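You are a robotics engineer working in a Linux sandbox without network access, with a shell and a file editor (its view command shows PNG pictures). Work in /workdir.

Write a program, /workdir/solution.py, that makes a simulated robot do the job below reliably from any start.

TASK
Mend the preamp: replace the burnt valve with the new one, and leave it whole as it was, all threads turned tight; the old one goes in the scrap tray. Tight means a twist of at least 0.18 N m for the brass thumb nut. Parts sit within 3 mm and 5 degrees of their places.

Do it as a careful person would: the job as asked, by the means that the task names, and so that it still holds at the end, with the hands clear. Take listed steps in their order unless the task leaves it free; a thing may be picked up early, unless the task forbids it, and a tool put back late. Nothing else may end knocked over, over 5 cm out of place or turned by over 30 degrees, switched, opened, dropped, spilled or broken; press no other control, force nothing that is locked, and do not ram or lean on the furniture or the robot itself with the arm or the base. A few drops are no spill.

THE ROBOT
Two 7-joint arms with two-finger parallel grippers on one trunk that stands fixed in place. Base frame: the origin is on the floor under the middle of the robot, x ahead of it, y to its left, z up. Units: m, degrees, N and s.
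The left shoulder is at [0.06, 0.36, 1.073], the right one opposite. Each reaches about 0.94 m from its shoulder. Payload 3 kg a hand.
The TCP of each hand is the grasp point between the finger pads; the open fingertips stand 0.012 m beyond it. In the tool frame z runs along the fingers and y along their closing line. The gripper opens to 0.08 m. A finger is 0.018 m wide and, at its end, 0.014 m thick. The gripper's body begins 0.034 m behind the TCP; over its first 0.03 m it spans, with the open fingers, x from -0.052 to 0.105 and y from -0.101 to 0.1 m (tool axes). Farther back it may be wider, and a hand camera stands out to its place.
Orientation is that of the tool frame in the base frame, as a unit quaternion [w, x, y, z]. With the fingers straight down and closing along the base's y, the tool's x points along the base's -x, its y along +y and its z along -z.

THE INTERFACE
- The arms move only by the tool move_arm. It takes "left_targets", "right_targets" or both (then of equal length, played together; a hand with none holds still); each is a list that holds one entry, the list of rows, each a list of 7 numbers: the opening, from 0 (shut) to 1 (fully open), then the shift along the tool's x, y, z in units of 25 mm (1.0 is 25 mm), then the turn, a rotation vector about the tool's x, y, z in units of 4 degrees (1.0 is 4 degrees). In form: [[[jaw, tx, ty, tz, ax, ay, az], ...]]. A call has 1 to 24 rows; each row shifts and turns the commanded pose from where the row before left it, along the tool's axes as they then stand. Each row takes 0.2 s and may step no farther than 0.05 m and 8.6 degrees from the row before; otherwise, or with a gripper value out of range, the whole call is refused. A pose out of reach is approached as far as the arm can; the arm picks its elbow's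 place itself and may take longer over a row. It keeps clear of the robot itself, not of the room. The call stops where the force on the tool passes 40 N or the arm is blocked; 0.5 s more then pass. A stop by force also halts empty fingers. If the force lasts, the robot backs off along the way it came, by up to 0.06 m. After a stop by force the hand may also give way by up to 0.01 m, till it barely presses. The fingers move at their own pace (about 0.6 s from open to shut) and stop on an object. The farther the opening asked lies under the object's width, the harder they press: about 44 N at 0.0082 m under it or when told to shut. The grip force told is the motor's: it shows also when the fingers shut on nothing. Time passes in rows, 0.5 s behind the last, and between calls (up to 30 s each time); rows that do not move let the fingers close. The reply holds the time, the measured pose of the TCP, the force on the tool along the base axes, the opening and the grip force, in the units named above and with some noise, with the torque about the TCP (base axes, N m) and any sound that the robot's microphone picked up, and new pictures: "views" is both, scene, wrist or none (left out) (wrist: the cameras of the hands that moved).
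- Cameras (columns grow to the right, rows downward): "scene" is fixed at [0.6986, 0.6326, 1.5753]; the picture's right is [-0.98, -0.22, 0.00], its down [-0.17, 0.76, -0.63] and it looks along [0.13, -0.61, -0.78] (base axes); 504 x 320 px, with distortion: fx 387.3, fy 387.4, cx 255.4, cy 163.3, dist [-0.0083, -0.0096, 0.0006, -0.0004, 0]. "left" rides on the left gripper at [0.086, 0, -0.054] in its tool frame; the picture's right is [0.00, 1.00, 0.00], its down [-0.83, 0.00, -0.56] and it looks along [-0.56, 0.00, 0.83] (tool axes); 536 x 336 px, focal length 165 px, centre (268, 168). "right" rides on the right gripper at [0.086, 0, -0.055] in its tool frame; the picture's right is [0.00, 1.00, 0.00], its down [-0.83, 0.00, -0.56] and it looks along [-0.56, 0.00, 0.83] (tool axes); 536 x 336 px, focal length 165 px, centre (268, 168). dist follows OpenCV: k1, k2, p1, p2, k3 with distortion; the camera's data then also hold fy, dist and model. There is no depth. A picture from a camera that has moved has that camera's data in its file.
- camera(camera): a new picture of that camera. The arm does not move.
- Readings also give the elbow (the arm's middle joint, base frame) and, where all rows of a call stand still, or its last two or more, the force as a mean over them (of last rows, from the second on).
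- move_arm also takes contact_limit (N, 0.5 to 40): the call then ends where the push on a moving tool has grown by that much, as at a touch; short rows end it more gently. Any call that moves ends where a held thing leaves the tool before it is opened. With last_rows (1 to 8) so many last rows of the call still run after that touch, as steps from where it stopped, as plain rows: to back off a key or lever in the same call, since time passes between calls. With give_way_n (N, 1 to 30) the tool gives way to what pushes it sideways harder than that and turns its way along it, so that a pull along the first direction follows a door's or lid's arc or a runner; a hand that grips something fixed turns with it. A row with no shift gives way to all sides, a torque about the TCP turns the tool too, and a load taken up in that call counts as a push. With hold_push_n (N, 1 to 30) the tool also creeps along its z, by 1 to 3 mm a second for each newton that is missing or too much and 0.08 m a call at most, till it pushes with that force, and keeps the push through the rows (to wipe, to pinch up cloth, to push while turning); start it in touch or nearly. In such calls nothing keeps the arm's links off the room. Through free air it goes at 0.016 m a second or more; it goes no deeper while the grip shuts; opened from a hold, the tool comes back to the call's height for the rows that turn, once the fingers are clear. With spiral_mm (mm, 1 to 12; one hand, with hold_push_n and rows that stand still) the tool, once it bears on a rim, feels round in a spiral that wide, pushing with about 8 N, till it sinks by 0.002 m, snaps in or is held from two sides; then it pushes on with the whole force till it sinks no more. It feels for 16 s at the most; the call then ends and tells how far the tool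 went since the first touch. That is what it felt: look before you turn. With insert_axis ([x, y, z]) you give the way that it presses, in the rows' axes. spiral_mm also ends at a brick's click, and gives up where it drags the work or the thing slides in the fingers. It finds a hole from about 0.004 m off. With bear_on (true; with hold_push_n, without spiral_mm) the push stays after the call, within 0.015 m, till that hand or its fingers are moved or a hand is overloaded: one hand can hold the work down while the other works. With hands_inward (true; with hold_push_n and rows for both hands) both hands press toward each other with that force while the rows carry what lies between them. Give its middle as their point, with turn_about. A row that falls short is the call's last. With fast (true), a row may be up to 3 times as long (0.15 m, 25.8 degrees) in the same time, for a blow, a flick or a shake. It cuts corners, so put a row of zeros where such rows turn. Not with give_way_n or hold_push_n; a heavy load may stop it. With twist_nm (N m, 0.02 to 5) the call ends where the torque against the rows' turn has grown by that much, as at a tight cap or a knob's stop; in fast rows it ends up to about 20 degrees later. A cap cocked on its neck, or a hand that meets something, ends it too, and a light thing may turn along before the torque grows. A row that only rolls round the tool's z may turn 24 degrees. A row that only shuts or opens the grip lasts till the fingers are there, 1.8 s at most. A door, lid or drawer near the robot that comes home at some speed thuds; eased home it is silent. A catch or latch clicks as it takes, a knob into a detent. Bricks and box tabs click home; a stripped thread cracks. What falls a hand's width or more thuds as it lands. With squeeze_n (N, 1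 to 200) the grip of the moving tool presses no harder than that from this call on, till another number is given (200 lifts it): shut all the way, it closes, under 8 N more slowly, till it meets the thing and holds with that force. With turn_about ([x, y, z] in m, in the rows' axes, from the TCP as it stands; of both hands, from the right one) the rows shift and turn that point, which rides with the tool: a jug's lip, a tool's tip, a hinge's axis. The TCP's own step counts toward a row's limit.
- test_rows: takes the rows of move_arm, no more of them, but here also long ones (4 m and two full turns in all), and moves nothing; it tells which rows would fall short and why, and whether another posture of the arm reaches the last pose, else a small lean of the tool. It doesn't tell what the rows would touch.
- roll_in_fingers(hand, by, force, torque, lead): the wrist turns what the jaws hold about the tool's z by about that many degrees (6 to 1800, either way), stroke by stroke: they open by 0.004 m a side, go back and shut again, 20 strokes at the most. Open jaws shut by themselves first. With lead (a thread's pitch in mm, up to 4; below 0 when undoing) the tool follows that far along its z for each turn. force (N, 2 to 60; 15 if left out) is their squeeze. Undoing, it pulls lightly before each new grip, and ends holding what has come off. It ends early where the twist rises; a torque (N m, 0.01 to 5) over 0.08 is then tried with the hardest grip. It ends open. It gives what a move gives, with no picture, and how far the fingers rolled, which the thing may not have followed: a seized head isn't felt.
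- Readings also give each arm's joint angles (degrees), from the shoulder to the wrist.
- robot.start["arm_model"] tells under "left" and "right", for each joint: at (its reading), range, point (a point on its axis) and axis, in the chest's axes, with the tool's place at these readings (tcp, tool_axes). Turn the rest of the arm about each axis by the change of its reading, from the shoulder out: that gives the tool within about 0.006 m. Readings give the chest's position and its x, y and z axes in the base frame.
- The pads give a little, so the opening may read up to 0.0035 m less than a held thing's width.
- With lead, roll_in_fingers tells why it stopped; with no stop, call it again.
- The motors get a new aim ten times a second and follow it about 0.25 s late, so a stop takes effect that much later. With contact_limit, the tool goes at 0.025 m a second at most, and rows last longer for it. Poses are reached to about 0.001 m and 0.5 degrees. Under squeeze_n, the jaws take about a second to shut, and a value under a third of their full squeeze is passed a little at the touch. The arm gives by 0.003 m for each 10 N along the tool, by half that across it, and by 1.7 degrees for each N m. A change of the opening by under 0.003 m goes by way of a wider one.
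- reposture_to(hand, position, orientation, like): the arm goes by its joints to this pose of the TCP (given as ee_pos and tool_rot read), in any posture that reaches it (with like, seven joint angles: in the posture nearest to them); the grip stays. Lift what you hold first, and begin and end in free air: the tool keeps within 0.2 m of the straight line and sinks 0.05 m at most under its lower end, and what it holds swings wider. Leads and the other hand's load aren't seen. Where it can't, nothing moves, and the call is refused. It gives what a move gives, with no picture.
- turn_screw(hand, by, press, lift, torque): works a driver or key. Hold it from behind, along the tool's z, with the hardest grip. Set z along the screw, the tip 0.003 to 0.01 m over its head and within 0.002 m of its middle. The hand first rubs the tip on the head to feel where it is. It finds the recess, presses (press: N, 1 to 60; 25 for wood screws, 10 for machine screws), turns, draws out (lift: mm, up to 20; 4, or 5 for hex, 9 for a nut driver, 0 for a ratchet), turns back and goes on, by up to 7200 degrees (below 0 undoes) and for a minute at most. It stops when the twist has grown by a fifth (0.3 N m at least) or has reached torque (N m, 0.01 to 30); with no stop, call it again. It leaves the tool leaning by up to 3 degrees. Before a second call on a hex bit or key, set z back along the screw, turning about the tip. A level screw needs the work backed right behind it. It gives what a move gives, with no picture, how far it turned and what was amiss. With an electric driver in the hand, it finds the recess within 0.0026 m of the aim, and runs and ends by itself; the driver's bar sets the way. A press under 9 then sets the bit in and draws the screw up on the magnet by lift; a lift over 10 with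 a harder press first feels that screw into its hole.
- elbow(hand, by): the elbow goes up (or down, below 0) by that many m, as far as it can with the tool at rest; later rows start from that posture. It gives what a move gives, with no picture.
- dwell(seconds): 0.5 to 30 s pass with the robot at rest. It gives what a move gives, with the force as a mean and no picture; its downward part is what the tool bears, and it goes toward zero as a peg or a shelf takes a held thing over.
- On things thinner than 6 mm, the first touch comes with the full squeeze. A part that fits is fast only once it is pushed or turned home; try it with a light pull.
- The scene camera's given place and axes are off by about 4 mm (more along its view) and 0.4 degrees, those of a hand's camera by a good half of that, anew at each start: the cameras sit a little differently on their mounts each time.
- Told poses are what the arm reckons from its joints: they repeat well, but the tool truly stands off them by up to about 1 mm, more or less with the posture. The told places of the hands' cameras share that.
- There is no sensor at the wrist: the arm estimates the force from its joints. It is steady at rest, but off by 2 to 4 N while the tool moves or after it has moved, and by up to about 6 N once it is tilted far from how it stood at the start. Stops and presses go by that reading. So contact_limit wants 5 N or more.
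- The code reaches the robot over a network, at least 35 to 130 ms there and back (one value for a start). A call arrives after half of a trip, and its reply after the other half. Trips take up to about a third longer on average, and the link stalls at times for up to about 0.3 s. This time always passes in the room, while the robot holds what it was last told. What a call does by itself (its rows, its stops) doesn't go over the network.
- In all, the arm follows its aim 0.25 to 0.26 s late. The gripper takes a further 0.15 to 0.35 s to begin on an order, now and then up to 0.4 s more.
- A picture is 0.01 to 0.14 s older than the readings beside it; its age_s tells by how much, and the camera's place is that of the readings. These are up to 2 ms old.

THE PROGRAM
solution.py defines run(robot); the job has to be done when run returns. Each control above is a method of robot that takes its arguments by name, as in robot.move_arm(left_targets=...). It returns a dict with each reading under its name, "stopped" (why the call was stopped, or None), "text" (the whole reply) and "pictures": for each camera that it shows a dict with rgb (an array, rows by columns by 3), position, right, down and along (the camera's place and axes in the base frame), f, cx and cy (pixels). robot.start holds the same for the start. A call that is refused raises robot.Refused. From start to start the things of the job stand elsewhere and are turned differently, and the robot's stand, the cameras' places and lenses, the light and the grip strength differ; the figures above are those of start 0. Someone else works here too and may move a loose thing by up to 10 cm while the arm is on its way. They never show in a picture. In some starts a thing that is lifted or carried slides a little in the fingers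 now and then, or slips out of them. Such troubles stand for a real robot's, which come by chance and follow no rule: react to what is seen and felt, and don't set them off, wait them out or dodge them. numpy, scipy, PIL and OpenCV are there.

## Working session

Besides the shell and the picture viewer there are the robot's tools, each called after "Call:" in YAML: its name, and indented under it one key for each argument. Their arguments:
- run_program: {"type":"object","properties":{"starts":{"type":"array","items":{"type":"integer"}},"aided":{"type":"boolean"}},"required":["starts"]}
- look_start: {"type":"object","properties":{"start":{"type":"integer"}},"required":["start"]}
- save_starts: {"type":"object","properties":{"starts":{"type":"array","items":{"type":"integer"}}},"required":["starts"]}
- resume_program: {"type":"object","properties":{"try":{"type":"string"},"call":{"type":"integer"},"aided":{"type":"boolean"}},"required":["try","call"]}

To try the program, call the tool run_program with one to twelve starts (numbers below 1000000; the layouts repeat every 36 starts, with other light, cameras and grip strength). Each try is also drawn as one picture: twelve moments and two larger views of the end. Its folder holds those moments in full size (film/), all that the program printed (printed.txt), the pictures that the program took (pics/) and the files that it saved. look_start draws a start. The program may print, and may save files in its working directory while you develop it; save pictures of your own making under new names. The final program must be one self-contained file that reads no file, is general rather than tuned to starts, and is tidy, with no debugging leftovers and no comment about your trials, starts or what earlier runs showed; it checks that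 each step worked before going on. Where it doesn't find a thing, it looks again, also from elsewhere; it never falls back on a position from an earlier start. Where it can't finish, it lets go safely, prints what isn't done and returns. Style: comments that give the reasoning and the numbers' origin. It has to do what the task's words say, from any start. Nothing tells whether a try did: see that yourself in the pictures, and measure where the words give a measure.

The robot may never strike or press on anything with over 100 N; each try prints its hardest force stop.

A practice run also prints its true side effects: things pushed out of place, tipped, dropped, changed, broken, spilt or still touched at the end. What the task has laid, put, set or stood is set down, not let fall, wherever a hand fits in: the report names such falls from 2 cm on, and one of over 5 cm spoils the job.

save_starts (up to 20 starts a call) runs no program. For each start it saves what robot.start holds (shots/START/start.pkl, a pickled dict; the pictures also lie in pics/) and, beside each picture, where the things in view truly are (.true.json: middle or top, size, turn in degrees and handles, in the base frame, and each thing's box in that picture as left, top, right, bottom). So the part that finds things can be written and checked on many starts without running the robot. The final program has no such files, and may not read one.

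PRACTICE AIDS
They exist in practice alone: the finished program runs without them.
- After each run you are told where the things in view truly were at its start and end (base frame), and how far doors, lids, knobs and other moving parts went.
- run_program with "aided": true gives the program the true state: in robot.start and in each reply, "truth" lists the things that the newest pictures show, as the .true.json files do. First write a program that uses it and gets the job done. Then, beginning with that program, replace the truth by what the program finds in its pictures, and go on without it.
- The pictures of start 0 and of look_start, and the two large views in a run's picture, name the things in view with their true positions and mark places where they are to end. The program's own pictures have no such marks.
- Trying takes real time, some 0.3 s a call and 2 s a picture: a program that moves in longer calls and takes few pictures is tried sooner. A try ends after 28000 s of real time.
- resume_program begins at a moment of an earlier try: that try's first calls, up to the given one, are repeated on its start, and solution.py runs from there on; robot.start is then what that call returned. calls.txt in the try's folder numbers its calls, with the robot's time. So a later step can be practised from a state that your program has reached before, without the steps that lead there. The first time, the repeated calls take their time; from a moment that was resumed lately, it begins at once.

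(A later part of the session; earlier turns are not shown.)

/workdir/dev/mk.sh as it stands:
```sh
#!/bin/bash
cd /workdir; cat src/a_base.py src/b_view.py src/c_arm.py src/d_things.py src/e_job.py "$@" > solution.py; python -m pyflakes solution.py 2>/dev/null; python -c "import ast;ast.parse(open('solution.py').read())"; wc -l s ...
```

```bash
cd /workdir && cat src/e_job.py src/f_run.py
```

```text
# ---------------------------------------------------------------- The job ----

class Job:
    def __init__(self, robot):
        self.left = Arm(robot, 'left', (0.58, 0.42, 1.0), 0)
        self.right = Arm(robot, 'right', (0.52, -0.4, 1.02), 15)  # Upright it would not reach all of the scrap tray.
        self.preamp = make_preamp()
        self.trays = self.spare_tray, self.scrap_tray = make_spare_tray(), make_scrap_tray()
        self.nuts, self.cage, self.can = [make_nut(1), make_nut(-1)], make_cage(), make_can()
        self.burnt, self.new = make_burnt_valve(), make_new_valve()
        self.things = [self.preamp, *self.trays, *self.nuts, self.cage, self.can, self.burnt, self.new]

    # ---- Moving among the things ----

    def tops(self, points, margin, skip):
        """For each point, the height of the highest thing within margin of it, as seen from above."""
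        tops = np.full(points.shape[:-1], TABLE)
        for thing in self.things:
            if thing.place and thing is not skip:
                x, y, _ = np.moveaxis(thing.place.to_local(points), -1, 0)
                for front, back, right, left, top in thing.blocks:
                    near = (x > front - margin) & (x < back + margin) & (y > right - margin) & (y < left + margin)
                    tops[near] = np.maximum(tops[near], thing.place.point[2] + top)
        return tops

    def floor(self, arm, points, yaws, jaw, margin, skip=None):
        """For each pose, the lowest TCP height that keeps hand and load over everything within margin of them."""
        under = arm.underside(jaw)
        covered = np.stack([under @ spin(yaw).T for yaw in yaws]) + np.asarray(points)[:, None]
        return (self.tops(covered, margin, skip or arm.held) - under[:, 2]).max(1)

    def travel(self, arm, point, yaw, jaw=None):
        """Goes over to point, or as near down to it as keeps the hand 15 mm or more from all things.

        An empty hand goes up, across and down. A load is carried just over whatever lies under it, so that it
        falls little if it slips: a valve would not survive 7 cm.
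        """
        jaw = arm.jaw if jaw is None else jaw
        points, yaws = np.linspace(arm.aim, point, 40), np.linspace(arm.yaw, yaw, 40)
        floor = self.floor(arm, points, yaws, max(jaw, arm.jaw), 0.015) + 0.018
        levels = np.maximum(np.maximum(floor[:-1], floor[1:]), min(arm.aim[2], point[2]))
        if not arm.held:
            levels[:] = max(floor.max(), arm.aim[2], point[2])
        steps = [0, *(np.flatnonzero(np.diff(levels)) + 1), len(levels)]
        legs = [(at_height(points[k], levels[begin]), yaws[k], jaw if k else arm.jaw)
                for begin, end in zip(steps, steps[1:]) for k in (begin, end)]
        for leg in (*legs, (at_height(point, max(point[2], floor[-1])), yaw, jaw)):
            if np.linalg.norm(leg[0] - arm.aim) > 1e-4 or leg[1:] != (arm.yaw, arm.jaw):
                if arm.move(*leg, step=0.025):
                    raise Setback(f'the {arm.side} hand met something on its way')

    def roomy_pose(self, arm, poses, jaw, skip=None):
        """The first of these (point, yaw) poses with room for the hand, or None; less room will do if need be."""
        poses = [pose for pose in poses if arm.reaches(*pose)]
        for margin in (0.025, 0.015, 0.008, 0.003) if poses else ():
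            points, yaws = map(np.array, zip(*poses))
            free = self.floor(arm, points, yaws, jaw, margin, skip) < points[:, 2] - 0.001
            if free.any():
                return poses[free.argmax()]
        return None

    def rest(self, arm):
        self.travel(arm, arm.rest, 0)

    def ground(self, points):
        """The height on which a loose part would stand at each of these points."""
        x, y, _ = self.preamp.place.to_local(points).T
        return np.where((x > -0.041) & (x < 0.108) & (y > -0.145) & (y < 0.105), DECK, TABLE)

    # ---- Finding the things ----

    def find(self, thing, view, centre, reach, in_passing=False):
        """A thing's place by a picture, or None.

        One that stood upright is first tried where it was. Else it is sought within reach of centre, and if it
        may have fallen, in all its ways of resting. Only plain proof moves a thing that is seen in passing.
        """
        last = thing.place
        upright = last is None or last.tilt == 0
        fits = []
        for outline in thing.outlines[:1] if upright else thing.outlines:
            fits += [fit for fit in ([outline.fit(view, last)] if last else []) if fit[0] >= outline.sure]
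            if upright and fits:
                break
            grid = table_grid(outline.step)
            grid = grid[(apart(grid, centre) < reach) & (apart(grid, last.point) < 0.11 if in_passing else True)]
            grid[:, 2] = DECK if thing is self.preamp else TABLE if thing in self.trays else self.ground(grid)
            for guess in outline.scan(view, grid[view.sees(grid)]):
                share, place = outline.fit(view, guess)
                if share >= max(outline.sure, 0.8 * in_passing) and not self.is_mistaken(thing, place, view):
                    fits.append((share, place))
        place = max(fits, key=lambda fit: fit[0])[1] if fits else None
        if place and last and not place.tilt % 180:
            # Of the yaws that look alike, it has most likely kept the one nearest to what it had.
            place.yaw = last.yaw + (wrap(place.yaw - last.yaw, thing.period) if thing.period else 0)
        return place

    def is_mistaken(self, part, place, view):
        """Whether the line of sight through a part at this place meets another thing, which is then what was seen."""
        if not isinstance(part, Part):
            return False
        sight = place.point + (part.width / 2 if place.tilt else part.waist) * UP - view.origin
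        line_of_sight = view.origin + np.linspace(0, (place.point[2] + 0.007 - view.origin[2]) / sight[2] * sight, 100)
        return (self.tops(line_of_sight, 0, part) > line_of_sight[:, 2]).any()

    def look_for(self, arm, wanted=None):
        """Takes a picture and notes where wanted stands, and any loose thing in view that has been moved.

        Tells whether wanted was seen.
        """
        view = arm.look()
        reach = 1.2 * (view.origin[2] - TABLE)  # Farther out the view is too flat.
        for thing in self.things:
            if thing is not wanted and not thing.holder and thing.spot and thing.spot.tilt == 0:
                # A passing glance is less exact than a close look, so a small shift is not believed.
                place = self.find(thing, view, arm.aim, reach, in_passing=True)
                if place and apart(place.point, thing.spot.point) > 0.02:
                    thing.stand(place)
        place = wanted and self.find(wanted, view, arm.aim, reach)
        if place:
            wanted.stand(place)
        return place is not None

    def search(self, arm, thing):
        """Goes from lookout to lookout, the nearest to a thing's last place first; yields when it seems in sight.

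        A second round, with the hand turned, looks behind things and allows for its having been knocked over.
        """
        last = thing.place
        lookouts = [np.array([x, y, 0.91]) for x in (0.61, 0.73, 0.85) for y in np.arange(-0.35, 0.66, 0.125)]
        lookouts.sort(key=lambda point: apart(point, last.point if last else arm.aim))
        for yaw in (0, -120):
            for point in (point for point in lookouts if arm.reaches(point, yaw)):
                self.travel(arm, point, yaw)
                if self.look_for(arm, thing):
                    yield
                    thing.stand(last)
            last = last and Place(last.point, last.yaw, None)
            thing.stand(last)
        raise Setback(f'the {thing.name} was not found')

    def locate(self, arm, thing, viewpoint):
        """Looks at a thing from close by until it stands as it was last seen. If it is not there, a search goes on."""
        search = self.search(arm, thing)
        for _ in range(10):
            before = thing.place
            self.travel(arm, *viewpoint())
            if not self.look_for(arm, thing):
                next(search)
            elif apart(before.point, thing.place.point) < 0.006 and abs(wrap(before.yaw - thing.place.yaw)) < 20 \
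                    and before.tilt == thing.place.tilt:
                return
        raise Setback(f'the {thing.name} does not keep its place')

    def locate_preamp(self, jaw=None):
        """From over the socket three edges of the deck show, and none of its red sides."""
        preamp = self.preamp
        self.locate(self.left, preamp, lambda: (at_height(preamp.place.point, 0.85), preamp.place.yaw, jaw))

    def survey(self):
        """Finds the preamp and the trays, and calibrates the left hand's camera on the preamp's deck."""
        arm = self.left
        self.right.move(self.right.rest, 0)
        arm.move((0.68, 0.13, 1.0), 0, 0.08)
        view = arm.look()
        for thing in (self.preamp, *self.trays):
            thing.stand(self.find(thing, view, arm.aim, 0.5))
        for thing in (self.preamp, *self.trays):
            if not thing.place:
                next(self.search(arm, thing))
        for part in (*self.nuts, self.cage, self.can, self.burnt):
            part.sit(self.preamp, part.home)
        for nut in self.nuts:
            nut.engaged = THREAD
        self.new.sit(self.spare_tray, IN_RING)
        self.locate_preamp()
        place, views = self.preamp.place, [arm.look()]
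        for turn in (60, 0, -90, -150):
            arm.move(at_height(place.point, 0.94), place.yaw + turn)
            views.append(arm.look())
        mount_error, miss = calibrate(views, self.preamp.outlines[0], place)
        if miss > 0.8:
            raise Setback('the views of the preamp do not agree')
        arm.mount_error = mount_error

    # ---- Picking up and setting down ----

    def grasp_pose(self, arm, part):
        """The cage is gripped across its flanges, a lying part across its axis; the hand turns as little as can be."""
        place = part.place
        yaws = place.yaw + np.arange(-360, 361, 180 if part.period or part.tilt in (50, 90) else 10)
        yaws = sorted(yaws[(yaws > -150) & (yaws < HIGHEST_YAW)], key=lambda yaw: abs(yaw - wrap(place.yaw, 60)))
        return self.roomy_pose(arm, [(place.point + part.grip * UP, yaw) for yaw in yaws], part.opening, part)

    def locate_part(self, arm, part):
        """Looks from over the grasp, where nothing is in the camera's way."""
        def viewpoint():
            point, yaw = self.grasp_pose(arm, part) or (part.place.point + part.grip * UP, 0)
            return point + 0.07 * UP, yaw, part.opening

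        if part.holder is self.preamp:
            self.locate_preamp(part.opening)
        else:
            self.locate(arm, part.holder or part, viewpoint)

    def close_on(self, arm, part, point, yaw, opening):
        self.travel(arm, point, yaw, opening)
        if arm.approach(point):
            raise Setback(f'the fingers met something on the way to the {part.name}')
        arm.move(jaw=0)
        if abs(arm.gap - part.width) > 0.004:
            arm.move(jaw=opening)
            part.stand(part.place)  # It is not on its seat, if it had one, and must be sought by its own look.
            raise Setback(f'the fingers missed the {part.name}')

    def pick(self, arm, part):
        self.locate_part(arm, part)
        if not self.grasp_pose(arm, part):
            arm.lean = 20  # That gets the fingers to the foot of a wall.
        point, yaw = needed(self.grasp_pose(arm, part))
        self.close_on(arm, part, point, yaw, part.opening)
        arm.held, arm.held_yaw = part, part.place.yaw - yaw
        # Slowly till it is clear of its seat: a quick lift swings by a few mm, which would jam it there.
        if arm.move(point + 0.02 * UP, step=0.003, contact_limit=30):
            arm.move(point, step=0.003)
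            arm.held = None
            arm.move(jaw=part.opening)
            raise Setback(f'the {part.name} is stuck')
        part.stand(None)

    def release(self, arm, foot):
        part, arm.held = arm.held, None
        part.stand(Place(at_height(arm.position, foot), arm.yaw + arm.held_yaw, part.tilt))
        arm.move(jaw=part.opening)
        arm.lean = arm.usual_lean

    def set_down(self, arm, point, yaw):
        """Feels the last 2 cm of the way down, as the part may have slid in the fingers, and lets go once it stands."""
        part = arm.held
        self.travel(arm, point, yaw)
        arm.move(point + 0.02 * UP, step=0.02)
        if not arm.touch_down(point[2] - 0.012):
            raise Setback(f'the {part.name} found nothing to stand on')
        self.release(arm, point[2] - part.grip)

    def park(self, arm):
        """Stands the held part on a free patch of the table, after a look that nothing has been moved there."""
        part = arm.held
        spots = [np.array([x, y, TABLE + part.grip]) for x in np.arange(0.62, 0.75, 0.025)
                 for y in np.arange(-0.2, 0.6, 0.025)]
        poses = [(spot, 0) for spot in sorted(spots, key=lambda spot: apart(spot, part.parking))]
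        self.travel(arm, needed(self.roomy_pose(arm, poses, part.opening))[0] + 0.03 * UP, 0)
        self.look_for(arm)
        self.set_down(arm, *needed(self.roomy_pose(arm, poses, part.opening)))

    def take_off(self, part):
        self.pick(self.left, part)
        self.park(self.left)

    def scrap(self):
        """The scrap tray is out of the left arm's reach, so the right one fetches the valve from the table."""
        arm, part, tray = self.right, self.burnt, self.scrap_tray
        self.rest(self.left)
        if (np.abs(tray.place.to_local(part.place.point)[:2]) < (0.04, 0.055)).all():
            return  # It has slipped from the fingers into the tray.
        self.pick(arm, part)
        self.locate(arm, tray, lambda: (tray.place.point + 0.085 * UP, 0))
        shifts = [(x, y, 0.004 + part.grip) for x in (-0.025, 0, 0.025) for y in (-0.03, -0.015, 0, 0.015, 0.03)]
        poses = [(tray.place.to_base(shift), yaw) for shift in sorted(shifts, key=np.linalg.norm)
                 for yaw in sorted(range(-60, 91, 15), key=abs)]
        self.set_down(arm, *needed(self.roomy_pose(arm, poses, part.opening)))
        part.sit(tray, tray.place.to_local(part.place.point))
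        self.rest(arm)

    def raise_up(self, part):
        """Turns the fallen part in the hand toward upright, on the free left end of the table.

        It is laid down there, gripped anew with the hand leaning one way and put back with the hand leaning the other.
        That turns it by up to 77 degrees, and from the last 13 it settles on its foot by itself.
        """
        arm, (most, least) = self.left, RIGHTING
        others = np.array([thing.place.point for thing in self.things if thing.place])
        point = max((np.array([x, 0.56, TABLE + part.grip]) for x in (0.66, 0.72, 0.78)),
                    key=lambda point: min(apart(others, point).min(), 0.16))
        self.set_down(arm, point, 90 if abs(wrap(arm.held_yaw)) < 90 else -90)
        self.travel(arm, point + 0.04 * UP, 90)
        arm.lean = min(least + part.tilt, most)
        arm.move()
        part.stand(Place(part.place.point, 90, None))
        if not arm.approach(point):
            arm.move(jaw=0)
            arm.move(point + 0.025 * UP, step=0.005)
            arm.lean = least
            arm.move()
            arm.touch_down(TABLE + 0.012)
            arm.move(jaw=part.opening)
        arm.move(point + 0.07 * UP, step=0.01)
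        arm.lean = 0

    def fetch(self, part):
        """Takes up a part so that it is upright and straight in the hand."""
        arm = self.left
        for _ in range(6):
            self.pick(arm, part)
            if part.tilt:
                self.raise_up(part)
            elif arm.lean:
                self.park(arm)
            else:
                return
        raise Setback(f'the {part.name} does not stand up')

    # ---- Fitting ----

    def lower_onto_seat(self, part, yaw, feel_round):
        """Brings the held part down on its seat, feeling for that if it lands on the lip. Tells how high it stands."""
        arm = self.left
        seat = self.preamp.place.to_base(part.home) + part.grip * UP
        self.travel(arm, seat, yaw)
        if not arm.approach(seat + (part.lip + 0.008) * UP):
            arm.touch_down(seat[2] - 0.008)
        if feel_round or arm.position[2] - seat[2] > 0.55 * part.lip:
            arm.press(part.push, spiral_mm=4.5)
        else:
            arm.press(part.push)
        return arm.position[2] - seat[2]

    def fit(self, part):
        """Valve and can snap as they go home; the cage only comes to stand on the deck."""
        arm = self.left
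        self.fetch(part)
        for attempt in range(2):
            self.locate_preamp()
            arm.sounds.clear()
            yaw = self.preamp.place.yaw - arm.held_yaw
            height = self.lower_onto_seat(part, yaw if abs(yaw) < HIGHEST_YAW else wrap(yaw, 180), attempt > 0)
            if abs(height) < 0.5 * part.lip and (part is self.cage or arm.sounds[-1:] == ['snap']):
                self.release(arm, DECK)
                part.sit(self.preamp, part.home)
                return
            arm.move(arm.aim + 0.016 * UP, step=0.003)
        raise Setback(f'the {part.name} does not go home')

    # ---- The nuts ----

    def window(self, nut):
        """The yaws between which the hand turns a nut: one flat apart, so that each stroke grips the next flats.

        More than 32 degrees off square the hand meets the cage. Where the wrist's range cuts the window short,
        the closing fingers turn the nut the rest of the way.
        """
        square_on = self.preamp.place.yaw - 90 * np.sign(nut.home[1])
        high = min(square_on + FLAT / 2, HIGHEST_YAW)
        return max(high - FLAT, square_on - 32), high

    def grip_nut(self, nut):
        """Grips a nut on its stud, coming down square to the cage where there is most room. Gives its window."""
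        self.locate_preamp(0.036)
        low, high = self.window(nut)
        yaw = min(self.preamp.place.yaw - 90 * np.sign(nut.home[1]), high)
        self.close_on(self.left, nut, nut.place.point + nut.grip * UP, yaw, 0.036)
        return low, high

    def regrip(self, begin, end):
        """Waypoints that open the fingers clear of a nut's corners, swing them back and shut them again."""
        point = self.left.aim
        return [(0.031, point, yaw) for yaw in np.linspace(end, begin, 3)] + [(0, point, begin)]

    def turn(self, nut, begin, end, flats):
        """Turns a nut by strokes from one yaw to the other; the hand stands at the latter and ends there, shut."""
        arm = self.left
        for done in range(0, flats, 3):
            # The last row only lets the wrist catch up before the fingers open.
            stroke = self.regrip(begin, end) + [(0, arm.aim, yaw) for yaw in ((begin + end) / 2, end, end)]
            strokes = min(3, flats - done)
            if arm.play(stroke * strokes) or abs(arm.gap - nut.width) > 0.004:
                raise Setback('the fingers lost the nut')
            nut.engaged = max(nut.engaged + (strokes if begin > end else -strokes), 0)

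    def lifts_off(self, nut):
        """Pulls lightly on the gripped nut. If its thread holds it, the hand comes back."""
        arm, point = self.left, self.left.aim
        arm.held, arm.held_yaw = nut, 0.0
        if not arm.move(point + 0.01 * UP, step=0.001, contact_limit=6):
            nut.stand(None)
            nut.engaged = 0
            return True
        arm.held = None
        nut.sit(self.preamp, nut.home)
        arm.move(point, step=0.002)
        return False

    def unscrew(self, nut):
        arm = self.left
        if not nut.holder:
            return self.take_off(nut)
        low, high = self.grip_nut(nut)
        arm.move(yaw=high, turn=4)
        self.turn(nut, low, high, nut.engaged)
        for _ in range(THREAD // 3):
            if self.lifts_off(nut):
                return self.park(arm)
            self.turn(nut, low, high, 3)
        raise Setback('a nut does not come off')

    def aim_at_stud(self, nut):
        """Brings the held nut over its stud and corrects the preamp's place by a look at that.

        A look from over the socket would take the nut above the cage, from where it could fall out of reach.
        """
        arm, stud = self.left, make_stud()
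        stud.stand(Place(at_height(self.preamp.place.to_base(nut.home), DECK)))
        self.travel(arm, stud.place.point + 0.057 * UP, self.window(nut)[1])
        place = self.find(stud, arm.look(), stud.place.point, 0.008)
        if not place:
            raise Setback('a stud is not where it was')
        self.preamp.place.point += place.point - stud.place.point

    def start_thread(self, nut):
        """Sets the nut on its stud and gives it a first stroke, after which it must hold against a pull."""
        self.locate_preamp()
        self.fetch(nut)
        low, high = self.window(nut)
        for attempt in range(3):
            self.aim_at_stud(nut)
            if self.lower_onto_seat(nut, high, attempt > 0) < 0.5 * nut.lip + 0.002 * attempt:
                self.left.move(yaw=low, turn=6)
                if not self.lifts_off(nut):
                    nut.engaged = 1
                    return self.left.move(jaw=0.036)
        raise Setback('a nut does not take its thread')

    def stands_fast(self, low, high):
        """A slow tightening stroke. Tells whether the nut stood fast and forced the fingers over its corners.

        The twist that the arm reports is too noisy for 0.18 N m, but the opening is exact: it stays the same while
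        the nut follows, and changes by 0.8 mm or more if it does not. To spread fingers that press with 32 N or
        more on flats 10 mm long takes over 0.3 N m.
        """
        arm, gaps = self.left, []
        arm.play(self.regrip(high, low))
        for yaw in np.linspace(high, low, 4)[1:]:
            if arm.move(yaw=yaw, turn=5):
                raise Setback('the hand met something while tightening a nut')
            gaps.append(arm.gap)
        return np.ptp(gaps) > 0.0005

    def screw_on(self, nut):
        arm = self.left
        if not nut.engaged:
            self.start_thread(nut)
        low, high = self.grip_nut(nut)
        arm.move(yaw=low, turn=4)
        self.turn(nut, high, low, THREAD - nut.engaged)
        in_a_row = 0
        for _ in range(THREAD):
            # Once may be the fingers settling from the corners onto the flats.
            in_a_row = in_a_row + 1 if self.stands_fast(low, high) else 0
            if in_a_row == 3:
                return arm.move(jaw=0.036)
        nut.engaged = 0
        raise Setback('a nut does not get tight')

    # ---- Setbacks ----

    def follow_fall(self, arm):
        """Finds the part that has slipped out of the fingers. Right over a seat it has most likely dropped back."""
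        part = arm.dropped
        arm.move(jaw=part.opening)
        arm.lean = arm.usual_lean
        home = self.preamp.place.to_base(part.home)
        foot = home if apart(arm.position, home) < 0.012 else at_height(arm.position, self.ground(arm.position))
        part.stand(Place(foot, arm.yaw + arm.held_yaw, None))
        if part is self.new and apart(foot, self.spare_tray.place.point) < 0.012:
            part.sit(self.spare_tray, IN_RING)
        else:
            self.locate_part(arm, part)
        if part in self.nuts and apart(part.place.point, home) < 0.004:
            part.sit(self.preamp, part.home)
        arm.dropped = None

    def recover(self):
        """Empties the hands: a held part is stood on the table, so that the next try grips it anew."""
        for arm in (self.right, self.left):
            if arm.dropped:
                self.follow_fall(arm)
            elif arm.held:
                part = arm.held
                self.park(arm)
                part.place.tilt = None  # Perhaps it was not upright after all.
            elif arm.jaw == 0:
                arm.move(jaw=min(arm.gap + 0.01, 0.08))
            arm.lean = arm.usual_lean
        self.rest(self.right)

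    def attempt(self, name, step):
        for again in range(5):
            try:
                if again:
                    self.recover()
                step()
                return True
            except Setback as setback:
                print(f'Setback in "{name}": {setback}.')
        return False

    # ---- The whole job ----

    def steps(self):
        """In the order of the preamp's leaflet: each part covers the next."""
        left, right = self.nuts
        return [('find the preamp and the trays', self.survey),
                ('take off the left nut', lambda: self.unscrew(left)),
                ('take off the right nut', lambda: self.unscrew(right)),
                ('take off the cage', lambda: self.take_off(self.cage)),
                ('take off the shield can', lambda: self.take_off(self.can)),
                ('pull the burnt valve', lambda: self.take_off(self.burnt)),
                ('put the burnt valve in the scrap tray', self.scrap),
                ('fit the new valve', lambda: self.fit(self.new)),
                ('fit the shield can', lambda: self.fit(self.can)),
                ('fit the cage', lambda: self.fit(self.cage)),
                ('screw on the left nut', lambda: self.screw_on(left)),
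                ('screw on the right nut', lambda: self.screw_on(right))]

    def clear_hands(self):
        self.recover()
        self.rest(self.left)

    def do(self):
        steps = self.steps()
        while steps and self.attempt(*steps[0]):
            steps.pop(0)
        self.attempt('clear the hands', self.clear_hands)
        print('Not done: ' + '; '.join(name for name, _ in steps) + '.' if steps else 'The preamp is mended.')


def run(robot):
    Job(robot).do()
```

```bash
cd /workdir && cat dev/w_log.py dev/w_vis.py dev/x_adopt.py dev/x9.py dev/r14.py dev/r16.py dev/sum.py dev/lg.sh dev/ed.py; ls runs
```

```text
import pickle
np.set_printoptions(suppress=True, linewidth=200, precision=4)
LOG = open('log.txt', 'w')
def log(*a): print(*a, file=LOG, flush=True)
def brief(truth, names=None):
    return ' '.join(f"{t['name'].split()[-2][:5]}{t['name'].split()[-1][:5]}{t.get('centre', t.get('top'))}y{t.get('yaw')}t{t.get('tilt')}".replace(', ', ',') if ' ' in t['name'] else f"{t['name']}{t['centre']}y{t['yaw']}t{t['tilt']}".replace(', ', ',') for t in truth if 'knob' not in t['name'] and 'plug' not in t['name'] and (not names or t['name'] in names))
class Spy:
    def __init__(s, robot): s.r, s.start, s.Refused, s.n, s.t, s.truth = robot, robot.start, robot.Refused, 0, 0, None
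    def move_arm(s, **kw):
        r = s.r.move_arm(**kw); s.n += 1; s.t = r['t']; k = 'left_' if 'left_targets' in kw else 'right_'
        w, x, y, z = r[k + 'tool_rot']; R = Rotation.from_quat([x, y, z, w]).as_matrix()
        log(f"  {s.n} t{r['t']:.0f} {k[0]} n{len(kw[k + 'targets'][0])}", {a: b for a, b in kw.items() if 'targets' not in a} or '', np.array(r[k + 'ee_pos']), f"y{wrap(bearing(R[:, 1]) - 90):.1f} g{r[k + 'finger_gap']}/{r[k + 'gripper_force']:.0f} F{r[k + 'force']} Tz{r[k + 'torque'][2]}", (r['stopped'] or '')[:110], r.get('heard') or '', 'd' + str(np.round((np.array(r[k + 'ee_pos']) - getattr(s.job, k[:-1]).aim) * 1000, 1)))
        return r
    def camera(s, **kw):
        r = s.r.camera(**kw); s.last = r['pictures']; s.n += 1; s.truth = r.get('truth')
        if s.truth: log(f'  {s.n} TRUE', brief(s.truth))
        return r
    def __getattr__(s, name):
        def call(**kw):
            s.n += 1; r = getattr(s.r, name)(**kw); log(f'  {s.n} {name}', kw, r.get('stopped')); return r
        return call
def true_place(thing, truth):
    found = [t for t in truth or [] if t['name'] == thing.name]
    if not found: return None
    t = min(found, key=lambda t: apart(t.get('centre', t.get('top')), thing.place.point)) if thing.place else found[0]
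    c, yaw = np.array(t.get('centre', t.get('top'))), t['yaw'] + 90
    if thing.name == 'preamp': return Place(at_height(c - spin(yaw) @ [0.033, -0.02, 0], DECK), wrap(yaw))
    if thing.period and thing.place: yaw = thing.place.yaw + wrap(yaw - thing.place.yaw, thing.period)
    elif thing.place: yaw = thing.place.yaw
    return Place(at_height(c, TABLE), wrap(yaw))
SHOTS = []
class Logged(Job):
    def __init__(s, robot):
        s.spy = Spy(robot); s.spy.job = s; super().__init__(s.spy)
    def attempt(s, name, step):
        log('==', name, s.spy.n, s.spy.t); return super().attempt(name, step)
    def recover(s):
        log('== recover'); s.left.look(); super().recover()
    def keep(s, arm, thing, view):
        with open('shots.pkl', 'ab') as f:
            pickle.dump(dict(n=s.spy.n, picture=view.picture, last_row=view.last_row, mount=arm.mount_error, name=thing.name, truth=s.spy.truth, side=arm.side, held=arm.held and arm.held.name, tcp=arm.position, axes=arm.axes, jaw=arm.gap,
                             prior=thing.place and (thing.place.point, thing.place.yaw)), f)
CPU = [0, 0]
class Seen(Logged):
    def find(s, thing, view, centre, reach, in_passing=False):
        import time; t0 = time.process_time()
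        place = super().find(thing, view, centre, reach, in_passing); wanted = not in_passing; CPU[wanted] += time.process_time() - t0
        true = true_place(thing, s.spy.truth)
        if thing.name == 'stud' and (P := true_place(s.preamp, s.spy.truth)): true = Place(P.to_base((0, np.sign(P.to_local(thing.place.point)[1]) * STUD, 0)))
        if wanted or place and apart(place.point, thing.place.point) > .02:
            if wanted or place: s.keep(s.left if view.picture is s.spy.last.get('left') else s.right, thing, view)
            e = f'err{np.round((place.point - true.point)[:2] * 1000, 1)} dy{wrap(place.yaw - true.yaw, thing.period or 1):.1f}' if place and true else ''
            log(f'  {s.spy.n} SEE' if wanted else f'  {s.spy.n} glance', thing.name, place and (place.point, round(place.yaw, 1), place.tilt, float(round([o for o in thing.outlines if o.tilt == place.tilt][0].fit(view, place)[0], 2))), e, f'cpu{time.process_time() - t0:.1f}')
        if place and thing.place and apart(place.point, thing.place.point) > .02: print(f'MOVED {thing.name} {thing.place.point} -> {place.point} n{s.spy.n} wanted={wanted} true {true and true.point}')
        return place
    def recover(s):
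        d = [(a, a.dropped) for a in (s.left, s.right) if a.dropped]
        for a, part in d:
            s.spy.camera(camera='scene'); print('DROP', part.name, 'n', s.spy.n, 'hand', a.position, brief(s.spy.truth or [], [part.name]))
        log('== recover'); Job.recover(s)
def run(robot):
    job = Seen(robot)
    try: job.do()
    finally: job.spy.camera(camera='scene'); print('t', job.spy.t, 'calls', job.spy.n, 'cpu', np.round(CPU))


def adopt(job):
    """Sets the job's state from the truth (after a resume)."""
    a = job.left; a.move(jaw=min(a.gap + .01, .08)); a.move(at_height(a.aim, .93))
    job.survey(); job.spy.camera(camera='scene'); T = job.spy.truth
    a.move((0.68, 0.13, 1.0), 0); a.look(); T = job.spy.truth + T
    nuts = sorted({tuple(t['centre']) for t in T if 'nut' in t['name']}, key=lambda c: -c[1])
    for th in (*job.nuts, job.cage, job.can, job.burnt):
        th.stand(None); th.engaged = 0
        if th in job.nuts: th.stand(Place(at_height(nuts[job.nuts.index(th)], TABLE)))
        else: th.stand(true_place(th, T))
        log('adopt', th.name, th.place.point)


W = np.array([.66, .56, TABLE])
def run(robot):
    job = Seen(robot); a = job.left
    adopt(job); job.search = lambda arm, thing: (needed(None) for _ in 'x')
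    def truth(part):
        job.spy.camera(camera='scene'); T = job.spy.truth; a.look()
        t = min([t for t in job.spy.truth + T if t['name'] == part.name], key=lambda t: apart(t['centre'], a.aim))
        print('   ', part.name, t['centre'], 'yaw', t['yaw'], 'tilt', t['tilt'], 'n', job.spy.n); return t
    def views(part):
        p = at_height(truth(part)['centre'], TABLE)
        a.move(at_height(a.aim, .86))
        for d, yaw in (((0, 0, .1), 90), ((0, 0, .1), 30), ((0, 0, .1), -30), ((0, 0, .1), -90), ((.04, 0, .11), 0), ((.0, -.06, .19), 0)):
            a.move(p + d, yaw); job.keep(a, part, a.look())
        return p
    def topple(part, lean0, lean1):
        job.pick(a, part); point = W + part.grip * UP; job.set_down(a, point, 90 if part is not job.cage else 90 - a.held_yaw)
        a.move(point + .05 * UP); a.move(yaw=90); a.lean = lean0; a.move(); t = a.approach(point); a.move(jaw=0); g = a.gap
        a.move(point + .02 * UP, step=.005); a.lean = lean1; a.move()
        a.touch_down(TABLE + .012); z = a.position[2]; a.move(jaw=part.opening); a.move(at_height(a.aim, .82), step=.01); a.lean = 0; a.move()
        print('topple', part.name, 'touched', t, 'gap', g, 'released at', round(z - TABLE, 4))
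    for part, l0, l1 in TESTS(job):
        if l0 is None: p = part.place.point
        else: topple(part, l0, l1); p = views(part)
        part.stand(Place(p, 0, None))
        if part is job.new: part.parking = (.62, -.15)
        try:
            job.fetch(part); truth(part); job.park(a); truth(part)
        except Setback as e:
            print('SETBACK', e); a.lean = 0; a.move(at_height(a.aim, .9)); a.move(at_height(W, .9), 0); t = truth(part)
            part.stand(Place(at_height(t['centre'], TABLE), 90, 90)); job.locate_part = lambda *x: 0; job.pick(a, part); del job.locate_part; job.park(a)
TESTS = lambda j: [(j.can, -50, 25), (j.cage, -50, 25), (j.burnt, -50, 25), (j.new, -50, 25)]
import sys; sys.path.insert(0,'/workdir/dev')
from r5 import *
pat,name,col=sys.argv[1:4]; col=eval(col); o=TH[name].outlines[1]; A=[];B=[]; last=None
for s in allshots(pat):
    t=[t for t in s['truth'] if t['name']==name and t['tilt']>80]
    if not t or s['name']!=name or s['n']==last or apart(t[0]['centre'],s['tcp'])>.08 or len(A)>=7: continue
    last=s['n']; v=mkview(s); c=at_height(t[0]['centre'],TABLE)
    g=table_grid(o.step); g=g[v.sees(g)&(apart(g,c)<.05)]; sc,q=max([o.fit(v,q) for q in o.scan(v,g)],key=lambda f:f[0])
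    print(s['n'],round(sc,2),((q.point-c)*1000).round(0),round(wrap(q.yaw)))
    im=drawo(v,o,q,2,(180,220)); A.append(im)
    u=v.project(q.point+.015*UP); m=(np.clip(v.maps[col],0,1)*255).astype(np.uint8)
    B.append(np.array(Image.fromarray(m).crop((int(u[0])-45,int(u[1])-55,int(u[0])+45,int(u[1])+55)).resize((180,220)).convert('RGB'))[::-1,::-1])
sheet(A+B,len(A))
import os; os.environ['OMP_NUM_THREADS']=os.environ['OPENBLAS_NUM_THREADS']='1'
import sys; sys.path.insert(0,'/workdir/dev')
from r5 import *
from multiprocessing import Pool
cv2.setNumThreads(1)
name='valve shield can'; A=[]; last=None; V=[]; N=[]
for s in allshots('036'):
    t=[t for t in s['truth'] if t['name']==name and t['tilt']>80]
    if s['name']!=name or s['n']==last or s['n']<160: continue
    last=s['n']
    if t and apart(t[0]['centre'],s['tcp'])<.13 and len(V)<9: V.append((mkview(s),Place(at_height(t[0]['centre'],TABLE),90),s['tcp']))
    elif s['tcp'][1]<.3 and len(N)<8: N.append((mkview(s),None,s['tcp']))
def mk(w,slack,step,z=.028,n=16):
    marks=toppled([arc(DARK,.0055,.058,'in',count=n),arc(DARK,.0148,0,'in',(-UP,0),count=n)],90,.029)
    return Outline([rectangle(LIGHT,-.029,.029,-w,w,z),marks],step,.6,range(0,360,15),slack,90)
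def best(o,v,c):
    g=table_grid(o.step); g=g[v.sees(g)&(apart(g,c)<1.2*(v.origin[2]-TABLE))]
    return max([o.fit(v,q) for q in o.scan(v,g)],key=lambda f:f[0])
def ev(par):
    o=mk(*par); out=[]
    for v,p,c in V: sc,q=best(o,v,c); out.append(f"{sc:.2f}e{apart(q.point,p.point)*1000:.0f}y{wrap(q.yaw-90):.0f}")
    return f"{par} {' '.join(out)} | false {[round(float(best(o,v,c)[0]),2) for v,p,c in N]}"
with Pool(2) as P:
    for l in P.imap(ev,eval(sys.argv[1])): print(l,flush=True)
import sys,re,glob
for d in sorted(glob.glob(f'/workdir/runs/{sys.argv[1]}*')):
    L=open(d+'/log.txt').read().split('\n'); print(d.split('/')[-1])
    if 's' in sys.argv[2]:
        o=[]
        for l in L:
            m=re.match(r'\s+(\d+) (SEE|glance) (.*?) (None|\(array.*, ([\w.()]+)\)) ?(err\[(.*)\] dy(\S+))? ?cpu(\S+)',l)
            if m: o.append(f"{m[3].split()[-1][:3]}{'!' if m[2]=='glance' else ''}:"+('NONE' if m[4]=='None' else re.sub(r'[^\d.]|np.float64','',m[5].replace('np.float64',''))[1:]+'('+','.join((m[7] or '').split())+')'))
        print('  ',' '.join(o))
    if 't' in sys.argv[2]:
        o=[]
        for l in L:
            if l.startswith('== screw'): o.append('\n  ')
            m=re.search(r"twist_nm': ([\d.]+)}.* y(\S+) g(\S+)/(\d+) .* Tz(\S+) (stopped in row (\d+))?",l)
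            if m: o.append(f"{m[1][1:]}:{float(m[2]):.0f}/{float(m[3])*1000:.1f}/{m[5]}{'*' if m[6] else ''}")
        print('  ',m and m[4] or '',' '.join(o))
    if 'f' in sys.argv[2]:
        for i,l in enumerate(L):
            if 'hold_push_n' in l:
                z=lambda x:re.search(r'\[\s*(\S+)\s+(\S+)\s+([\d.]+)\s*\] y',x).groups()
                a,b=z(L[i-1]),z(l); print(f"   {l.split()[0]} push{re.search(r'push_n.: (\d+)',l)[1]}{' SPIRAL' if 'spiral' in l else ''} z{a[2]}->{b[2]} dxy{1000*(float(b[0])-float(a[0])):.1f},{1000*(float(b[1])-float(a[1])):.1f} {'snap' if 'snap' in l+L[i-1] else ''}",end=' |')
        print()
#!/bin/bash
# lg.sh run from to [names regex for TRUE lines]
awk -v a=$2 -v b=$3 '($1=="=="&&on)||($1+0>=a&&$1+0<=b){print; on=1} $1+0>b{exit}' /workdir/runs/$1/log.txt | python3 -c "
import sys,re
pat=sys.argv[1]
for l in sys.stdin:
    l=l.strip()
    if ' TRUE ' in l:
        w=l.split(); l=' '.join(w[:2]+[x for x in w[2:] if re.search(pat,x)])
    l=re.sub(r'stopped in row (\d+) of (\d+)[^:]*: ',r'STOP\1/\2 ',l); l=l.replace('the force on the tool changed by as much as was asked','touch').split('; the commanded')[0]
    l=l.replace(\"'contact_limit'\",'cl').replace(\"'hold_push_n'\",'hp').replace(\"'spiral_mm'\",'sp').replace(\"'twist_nm'\",'tw').replace(', ',',').replace('  ',' '); l=re.sub(r'(?<![0-9])0\.','.',l); l=re.sub(r'stopped in row (\d+) .(left|right) hand.: ',r'STOP\1 ',l)
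    print(l[:190])
" "${4:-.}"
class F:
    def __init__(s,p): s.p='/workdir/src/'+p; s.s=open(s.p).read()
    def sub(s,a,b,new):
        assert s.s.count(a)==1,(s.s.count(a),a); i=s.s.index(a); j=s.s.index(b,i+1) if b else len(s.s); s.s=s.s[:i]+new+s.s[j:]
    def rep(s,a,b):
        assert s.s.count(a)==1,(s.s.count(a),a); s.s=s.s.replace(a,b)
    def __enter__(s): return s
    def __exit__(s,e,*a):
        if not e: open(s.p,'w').write(s.s)
003_start0
004_start0
005_start0
006_start0
007_start0
007_start11
007_start9
008_start0
008_start3
008_start6
008_start9
009_start0
009_start14
010_start0
011_start0
012_start0
013_start0
014_start0
015_start0
016_start0
017_start0
018_start1
018_start2
018_start3
018_start4
018_start5
018_start6
018_start7
018_start8
019_start0
020_start0
020_start12
020_start13
020_start15
020_start16
021_start14
021_start17
021_start18
021_start19
021_start20
021_start22
021_start3
021_start33
022_start3
023_start14
023_start19
023_start20
024_start14
024_start17
024_start18
024_start19
024_start20
024_start22
024_start3
025_start18
026_start14
026_start33
026_start50
027_start18
027_start50
028_start50
028_start69
029_start39
029_start40
029_start41
029_start42
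029_start43
029_start44
029_start69
029_start86
030_start86
031_start86
032_start81
032_start82
033_start39
034_start39
035_start39
036_start39
037_start39
```

```bash
cd /workdir && cat dev/r5.py && dev/mk.sh dev/w_log.py dev/w_vis.py
```

```text
import sys; sys.path.insert(0,'/workdir/dev')
from r1 import *
TH={t.name:t for t in (make_preamp(),make_spare_tray(),make_scrap_tray(),make_nut(1),make_cage(),make_can(),make_burnt_valve(),make_new_valve())}
def drawo(v,o,q,scale=3,box=(400,330)):
    class R: points=o.rims[o.seen_from(q.to_local(v.origin)),1]
    return draw(v,[([R],q)],scale,box)
if __name__=='__main__':
  pat=sys.argv[1]; ims=[]
  for name in sys.argv[2:]:
    o=TH[name].outlines[0]; out=[]; t0=time.time(); n=0; A=[]
    for s in allshots(pat):
        if s['held']==name or s['i'] in (1,2) and '02[13]' in pat: continue
        for t in [t for t in s['truth'] or [] if t['name']==name and 'centre' in t]:
            s['prior']=(t['centre'],0); p=tplace(s,name); rng=1.1*(s['tcp'][2]+.054-TABLE)
            if s['tcp'][2]-p.point[2]<0.065 or apart(p.point,s['tcp'])>rng or p.point[2]>.75 and name!='preamp' or t['tilt']>5: continue
            if s['held'] and name==s['held']: continue
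            v=mkview(s)
            if not v.sees(p.point+.01*UP): continue
            grid=table_grid(o.step); grid[:,2]=p.point[2]; grid=grid[v.sees(grid)&(np.linalg.norm((grid-s['tcp'])[:,:2],axis=1)<rng)]
            R=[o.fit(v,c) for c in o.scan(v,grid)]; n+=1
            others=[u['centre'] for u in s['truth'] if u['name']==name and 'centre' in u]
            good=[(sc,q) for sc,q in R if apart(q.point,p.point)<.012]; bad=[sc for sc,q in R if min(apart(q.point,c) for c in others)>=.012]
            sc,q=max(good,key=lambda g:g[0]) if good else (0,p)
            A.append((s['name']==name,sc,max(bad+[0]),apart(q.point,p.point)*1000,f"{s['run'][9:]}.{s['i']}",v,q))
    for tgt in (True,False):
        B=[a for a in A if a[0]==tgt]
        if B: print(f"{name:18} target={tgt} n={len(B)} share pct0,10,50 {np.percentile([a[1] for a in B],[0,10,50]).round(2)} false top {sorted([(round(float(a[2]),2),a[4]) for a in B])[-3:]} err50,100 {np.percentile([a[3] for a in B if a[1]>=o.sure] or [0],[50,100]).round(1)} low {[(a[4],round(float(a[1]),2)) for a in B if a[1]<o.sure][:6]}")
    ims+=[drawo(a[5],o,a[6]) for a in sorted([a for a in A if a[0]] or A,key=lambda a:a[1])[:4]]
    print('  sec',round((time.time()-t0)/max(n,1),2))
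  sheet(ims,4)
1205 solution.py
```

Call:
run_program:
  starts: [81,82,41]
  aided: true

```text
start 81: the program ran to its end; ended at 1047 s after 438 calls; force stops 0; side effects: none; picture: runs/038_start81/film.png
truly, at the start (base frame, m): preamp middle [0.805, 0.113, 0.777], turned -91.0 degrees; valve cage middle [0.771, 0.133, 0.811], turned -91.0 degrees; new valve middle [0.807, 0.337, 0.75], turned -94.0 degrees; valve shield can middle [0.771, 0.133, 0.807], turned -91.0 degrees; brass thumb nut middle [0.772, 0.199, 0.787], turned -91.0 degrees; brass thumb nut middle [0.77, 0.067, 0.787], turned -91.0 degrees; scrap tray top [0.801, -0.117, 0.724], turned -68.0 degrees; preamp gain knob middle [0.723, 0.121, 0.747], turned to 47.0 degrees (shut 0.0, open 300.0); spare valve tray middle [0.807, 0.337, 0.729], turned -94.0 degrees; preamp level knob middle [0.722, 0.031, 0.747], turned to 83.0 degrees (shut 0.0, open 300.0); preamp bass knob middle [0.722, 0.076, 0.747], turned to 65.0 degrees (shut 0.0, open 300.0); scrap tray middle [0.801, -0.117, 0.734], turned -68.0 degrees
truly, at the end (base frame, m): preamp middle [0.805, 0.113, 0.777], turned -90.0 degrees; valve cage middle [0.771, 0.133, 0.811], turned -90.0 degrees; valve shield can middle [0.771, 0.133, 0.807], turned -91.0 degrees; brass thumb nut middle [0.771, 0.199, 0.787], turned -84.0 degrees; brass thumb nut middle [0.77, 0.067, 0.787], turned -85.0 degrees; burnt valve middle [0.802, -0.113, 0.749], turned -76.0 degrees; scrap tray top [0.801, -0.117, 0.724], turned -68.0 degrees; spare valve tray middle [0.807, 0.337, 0.729], turned -94.0 degrees; preamp gain knob middle [0.722, 0.121, 0.747], turned to 47.0 degrees (shut 0.0, open 300.0)
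truly, parts that move: preamp gain knob turns from 0 (shut) to 300 (open) degrees: 47 at the start, 47 to 47 on the way, 47 at the end; preamp level knob turns from 0 (shut) to 300 (open) degrees: 83 at the start, 83 to 83 on the way, 83 at the end; preamp bass knob turns from 0 (shut) to 300 (open) degrees: 65 at the start, 65 to 65 on the way, 65 at the end
The preamp is mended.
t 1047.0 calls 438 cpu [4. 8.]

start 82: the program ran to its end; ended at 1027 s after 430 calls; force stops 0; side effects: none; picture: runs/038_start82/film.png
truly, at the start (base frame, m): preamp middle [0.792, 0.102, 0.777], turned -99.0 degrees; valve cage middle [0.761, 0.127, 0.811], turned -99.0 degrees; new valve middle [0.793, 0.324, 0.75], turned -72.0 degrees; valve shield can middle [0.761, 0.127, 0.807], turned -99.0 degrees; brass thumb nut middle [0.772, 0.192, 0.787], turned -99.0 degrees; brass thumb nut middle [0.751, 0.062, 0.787], turned -99.0 degrees; scrap tray top [0.8, -0.17, 0.724], turned -94.0 degrees; spare valve tray middle [0.793, 0.324, 0.729], turned -72.0 degrees; preamp gain knob middle [0.712, 0.122, 0.747], turned to 47.0 degrees (shut 0.0, open 300.0); preamp bass knob middle [0.704, 0.078, 0.747], turned to 65.0 degrees (shut 0.0, open 300.0); preamp level knob middle [0.697, 0.034, 0.747], turned to 83.0 degrees (shut 0.0, open 300.0)
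truly, at the end (base frame, m): preamp middle [0.79, 0.102, 0.777], turned -99.0 degrees; valve cage middle [0.76, 0.127, 0.811], turned -100.0 degrees; valve shield can middle [0.759, 0.127, 0.807], turned -99.0 degrees; brass thumb nut middle [0.77, 0.192, 0.787], turned -92.0 degrees; brass thumb nut middle [0.749, 0.062, 0.787], turned -104.0 degrees; burnt valve middle [0.801, -0.167, 0.749], turned -90.0 degrees; scrap tray top [0.8, -0.17, 0.724], turned -94.0 degrees; spare valve tray middle [0.793, 0.324, 0.729], turned -72.0 degrees; preamp gain knob middle [0.71, 0.122, 0.747], turned to 47.0 degrees (shut 0.0, open 300.0); preamp bass knob middle [0.702, 0.078, 0.747], turned to 65.0 degrees (shut 0.0, open 300.0)
truly, parts that move: preamp gain knob turns from 0 (shut) to 300 (open) degrees: 47 at the start, 47 to 47 on the way, 47 at the end; preamp bass knob turns from 0 (shut) to 300 (open) degrees: 65 at the start, 65 to 65 on the way, 65 at the end; preamp level knob turns from 0 (shut) to 300 (open) degrees: 83 at the start, 83 to 83 on the way, 83 at the end
The preamp is mended.
t 1026.5 calls 430 cpu [5. 8.]

start 41: the program ran to its end; ended at 1059 s after 432 calls; force stops 0; side effects: none; picture: runs/038_start41/film.png
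truly, at the start (base frame, m): preamp middle [0.804, 0.108, 0.777], turned -84.0 degrees; valve cage middle [0.769, 0.124, 0.811], turned -84.0 degrees; new valve middle [0.796, 0.33, 0.75], turned -67.0 degrees; valve shield can middle [0.769, 0.124, 0.807], turned -84.0 degrees; brass thumb nut middle [0.762, 0.19, 0.787], turned -84.0 degrees; brass thumb nut middle [0.775, 0.058, 0.787], turned -84.0 degrees; scrap tray top [0.793, -0.151, 0.724], turned -104.0 degrees; scrap tray middle [0.793, -0.151, 0.734], turned -104.0 degrees; preamp level knob middle [0.731, 0.017, 0.747], turned to 83.0 degrees (shut 0.0, open 300.0); preamp bass knob middle [0.726, 0.062, 0.747], turned to 65.0 degrees (shut 0.0, open 300.0); preamp gain knob middle [0.722, 0.107, 0.747], turned to 47.0 degrees (shut 0.0, open 300.0)
truly, at the end (base frame, m): preamp middle [0.804, 0.108, 0.777], turned -84.0 degrees; valve cage middle [0.769, 0.123, 0.811], turned -84.0 degrees; valve shield can middle [0.768, 0.124, 0.807], turned -84.0 degrees; brass thumb nut middle [0.762, 0.19, 0.787], turned -77.0 degrees; brass thumb nut middle [0.775, 0.058, 0.787], turned -86.0 degrees; burnt valve middle [0.795, -0.154, 0.749], turned -90.0 degrees; scrap tray top [0.793, -0.151, 0.724], turned -104.0 degrees; spare valve tray middle [0.796, 0.33, 0.729], turned -67.0 degrees; preamp gain knob middle [0.721, 0.107, 0.747], turned to 47.0 degrees (shut 0.0, open 300.0)
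truly, parts that move: preamp level knob turns from 0 (shut) to 300 (open) degrees: 83 at the start, 83 to 83 on the way, 83 at the end; preamp bass knob turns from 0 (shut) to 300 (open) degrees: 65 at the start, 65 to 65 on the way, 65 at the end; preamp gain knob turns from 0 (shut) to 300 (open) degrees: 47 at the start, 47 to 47 on the way, 47 at the end
The preamp is mended.
t 1059.0 calls 432 cpu [4. 8.]
```

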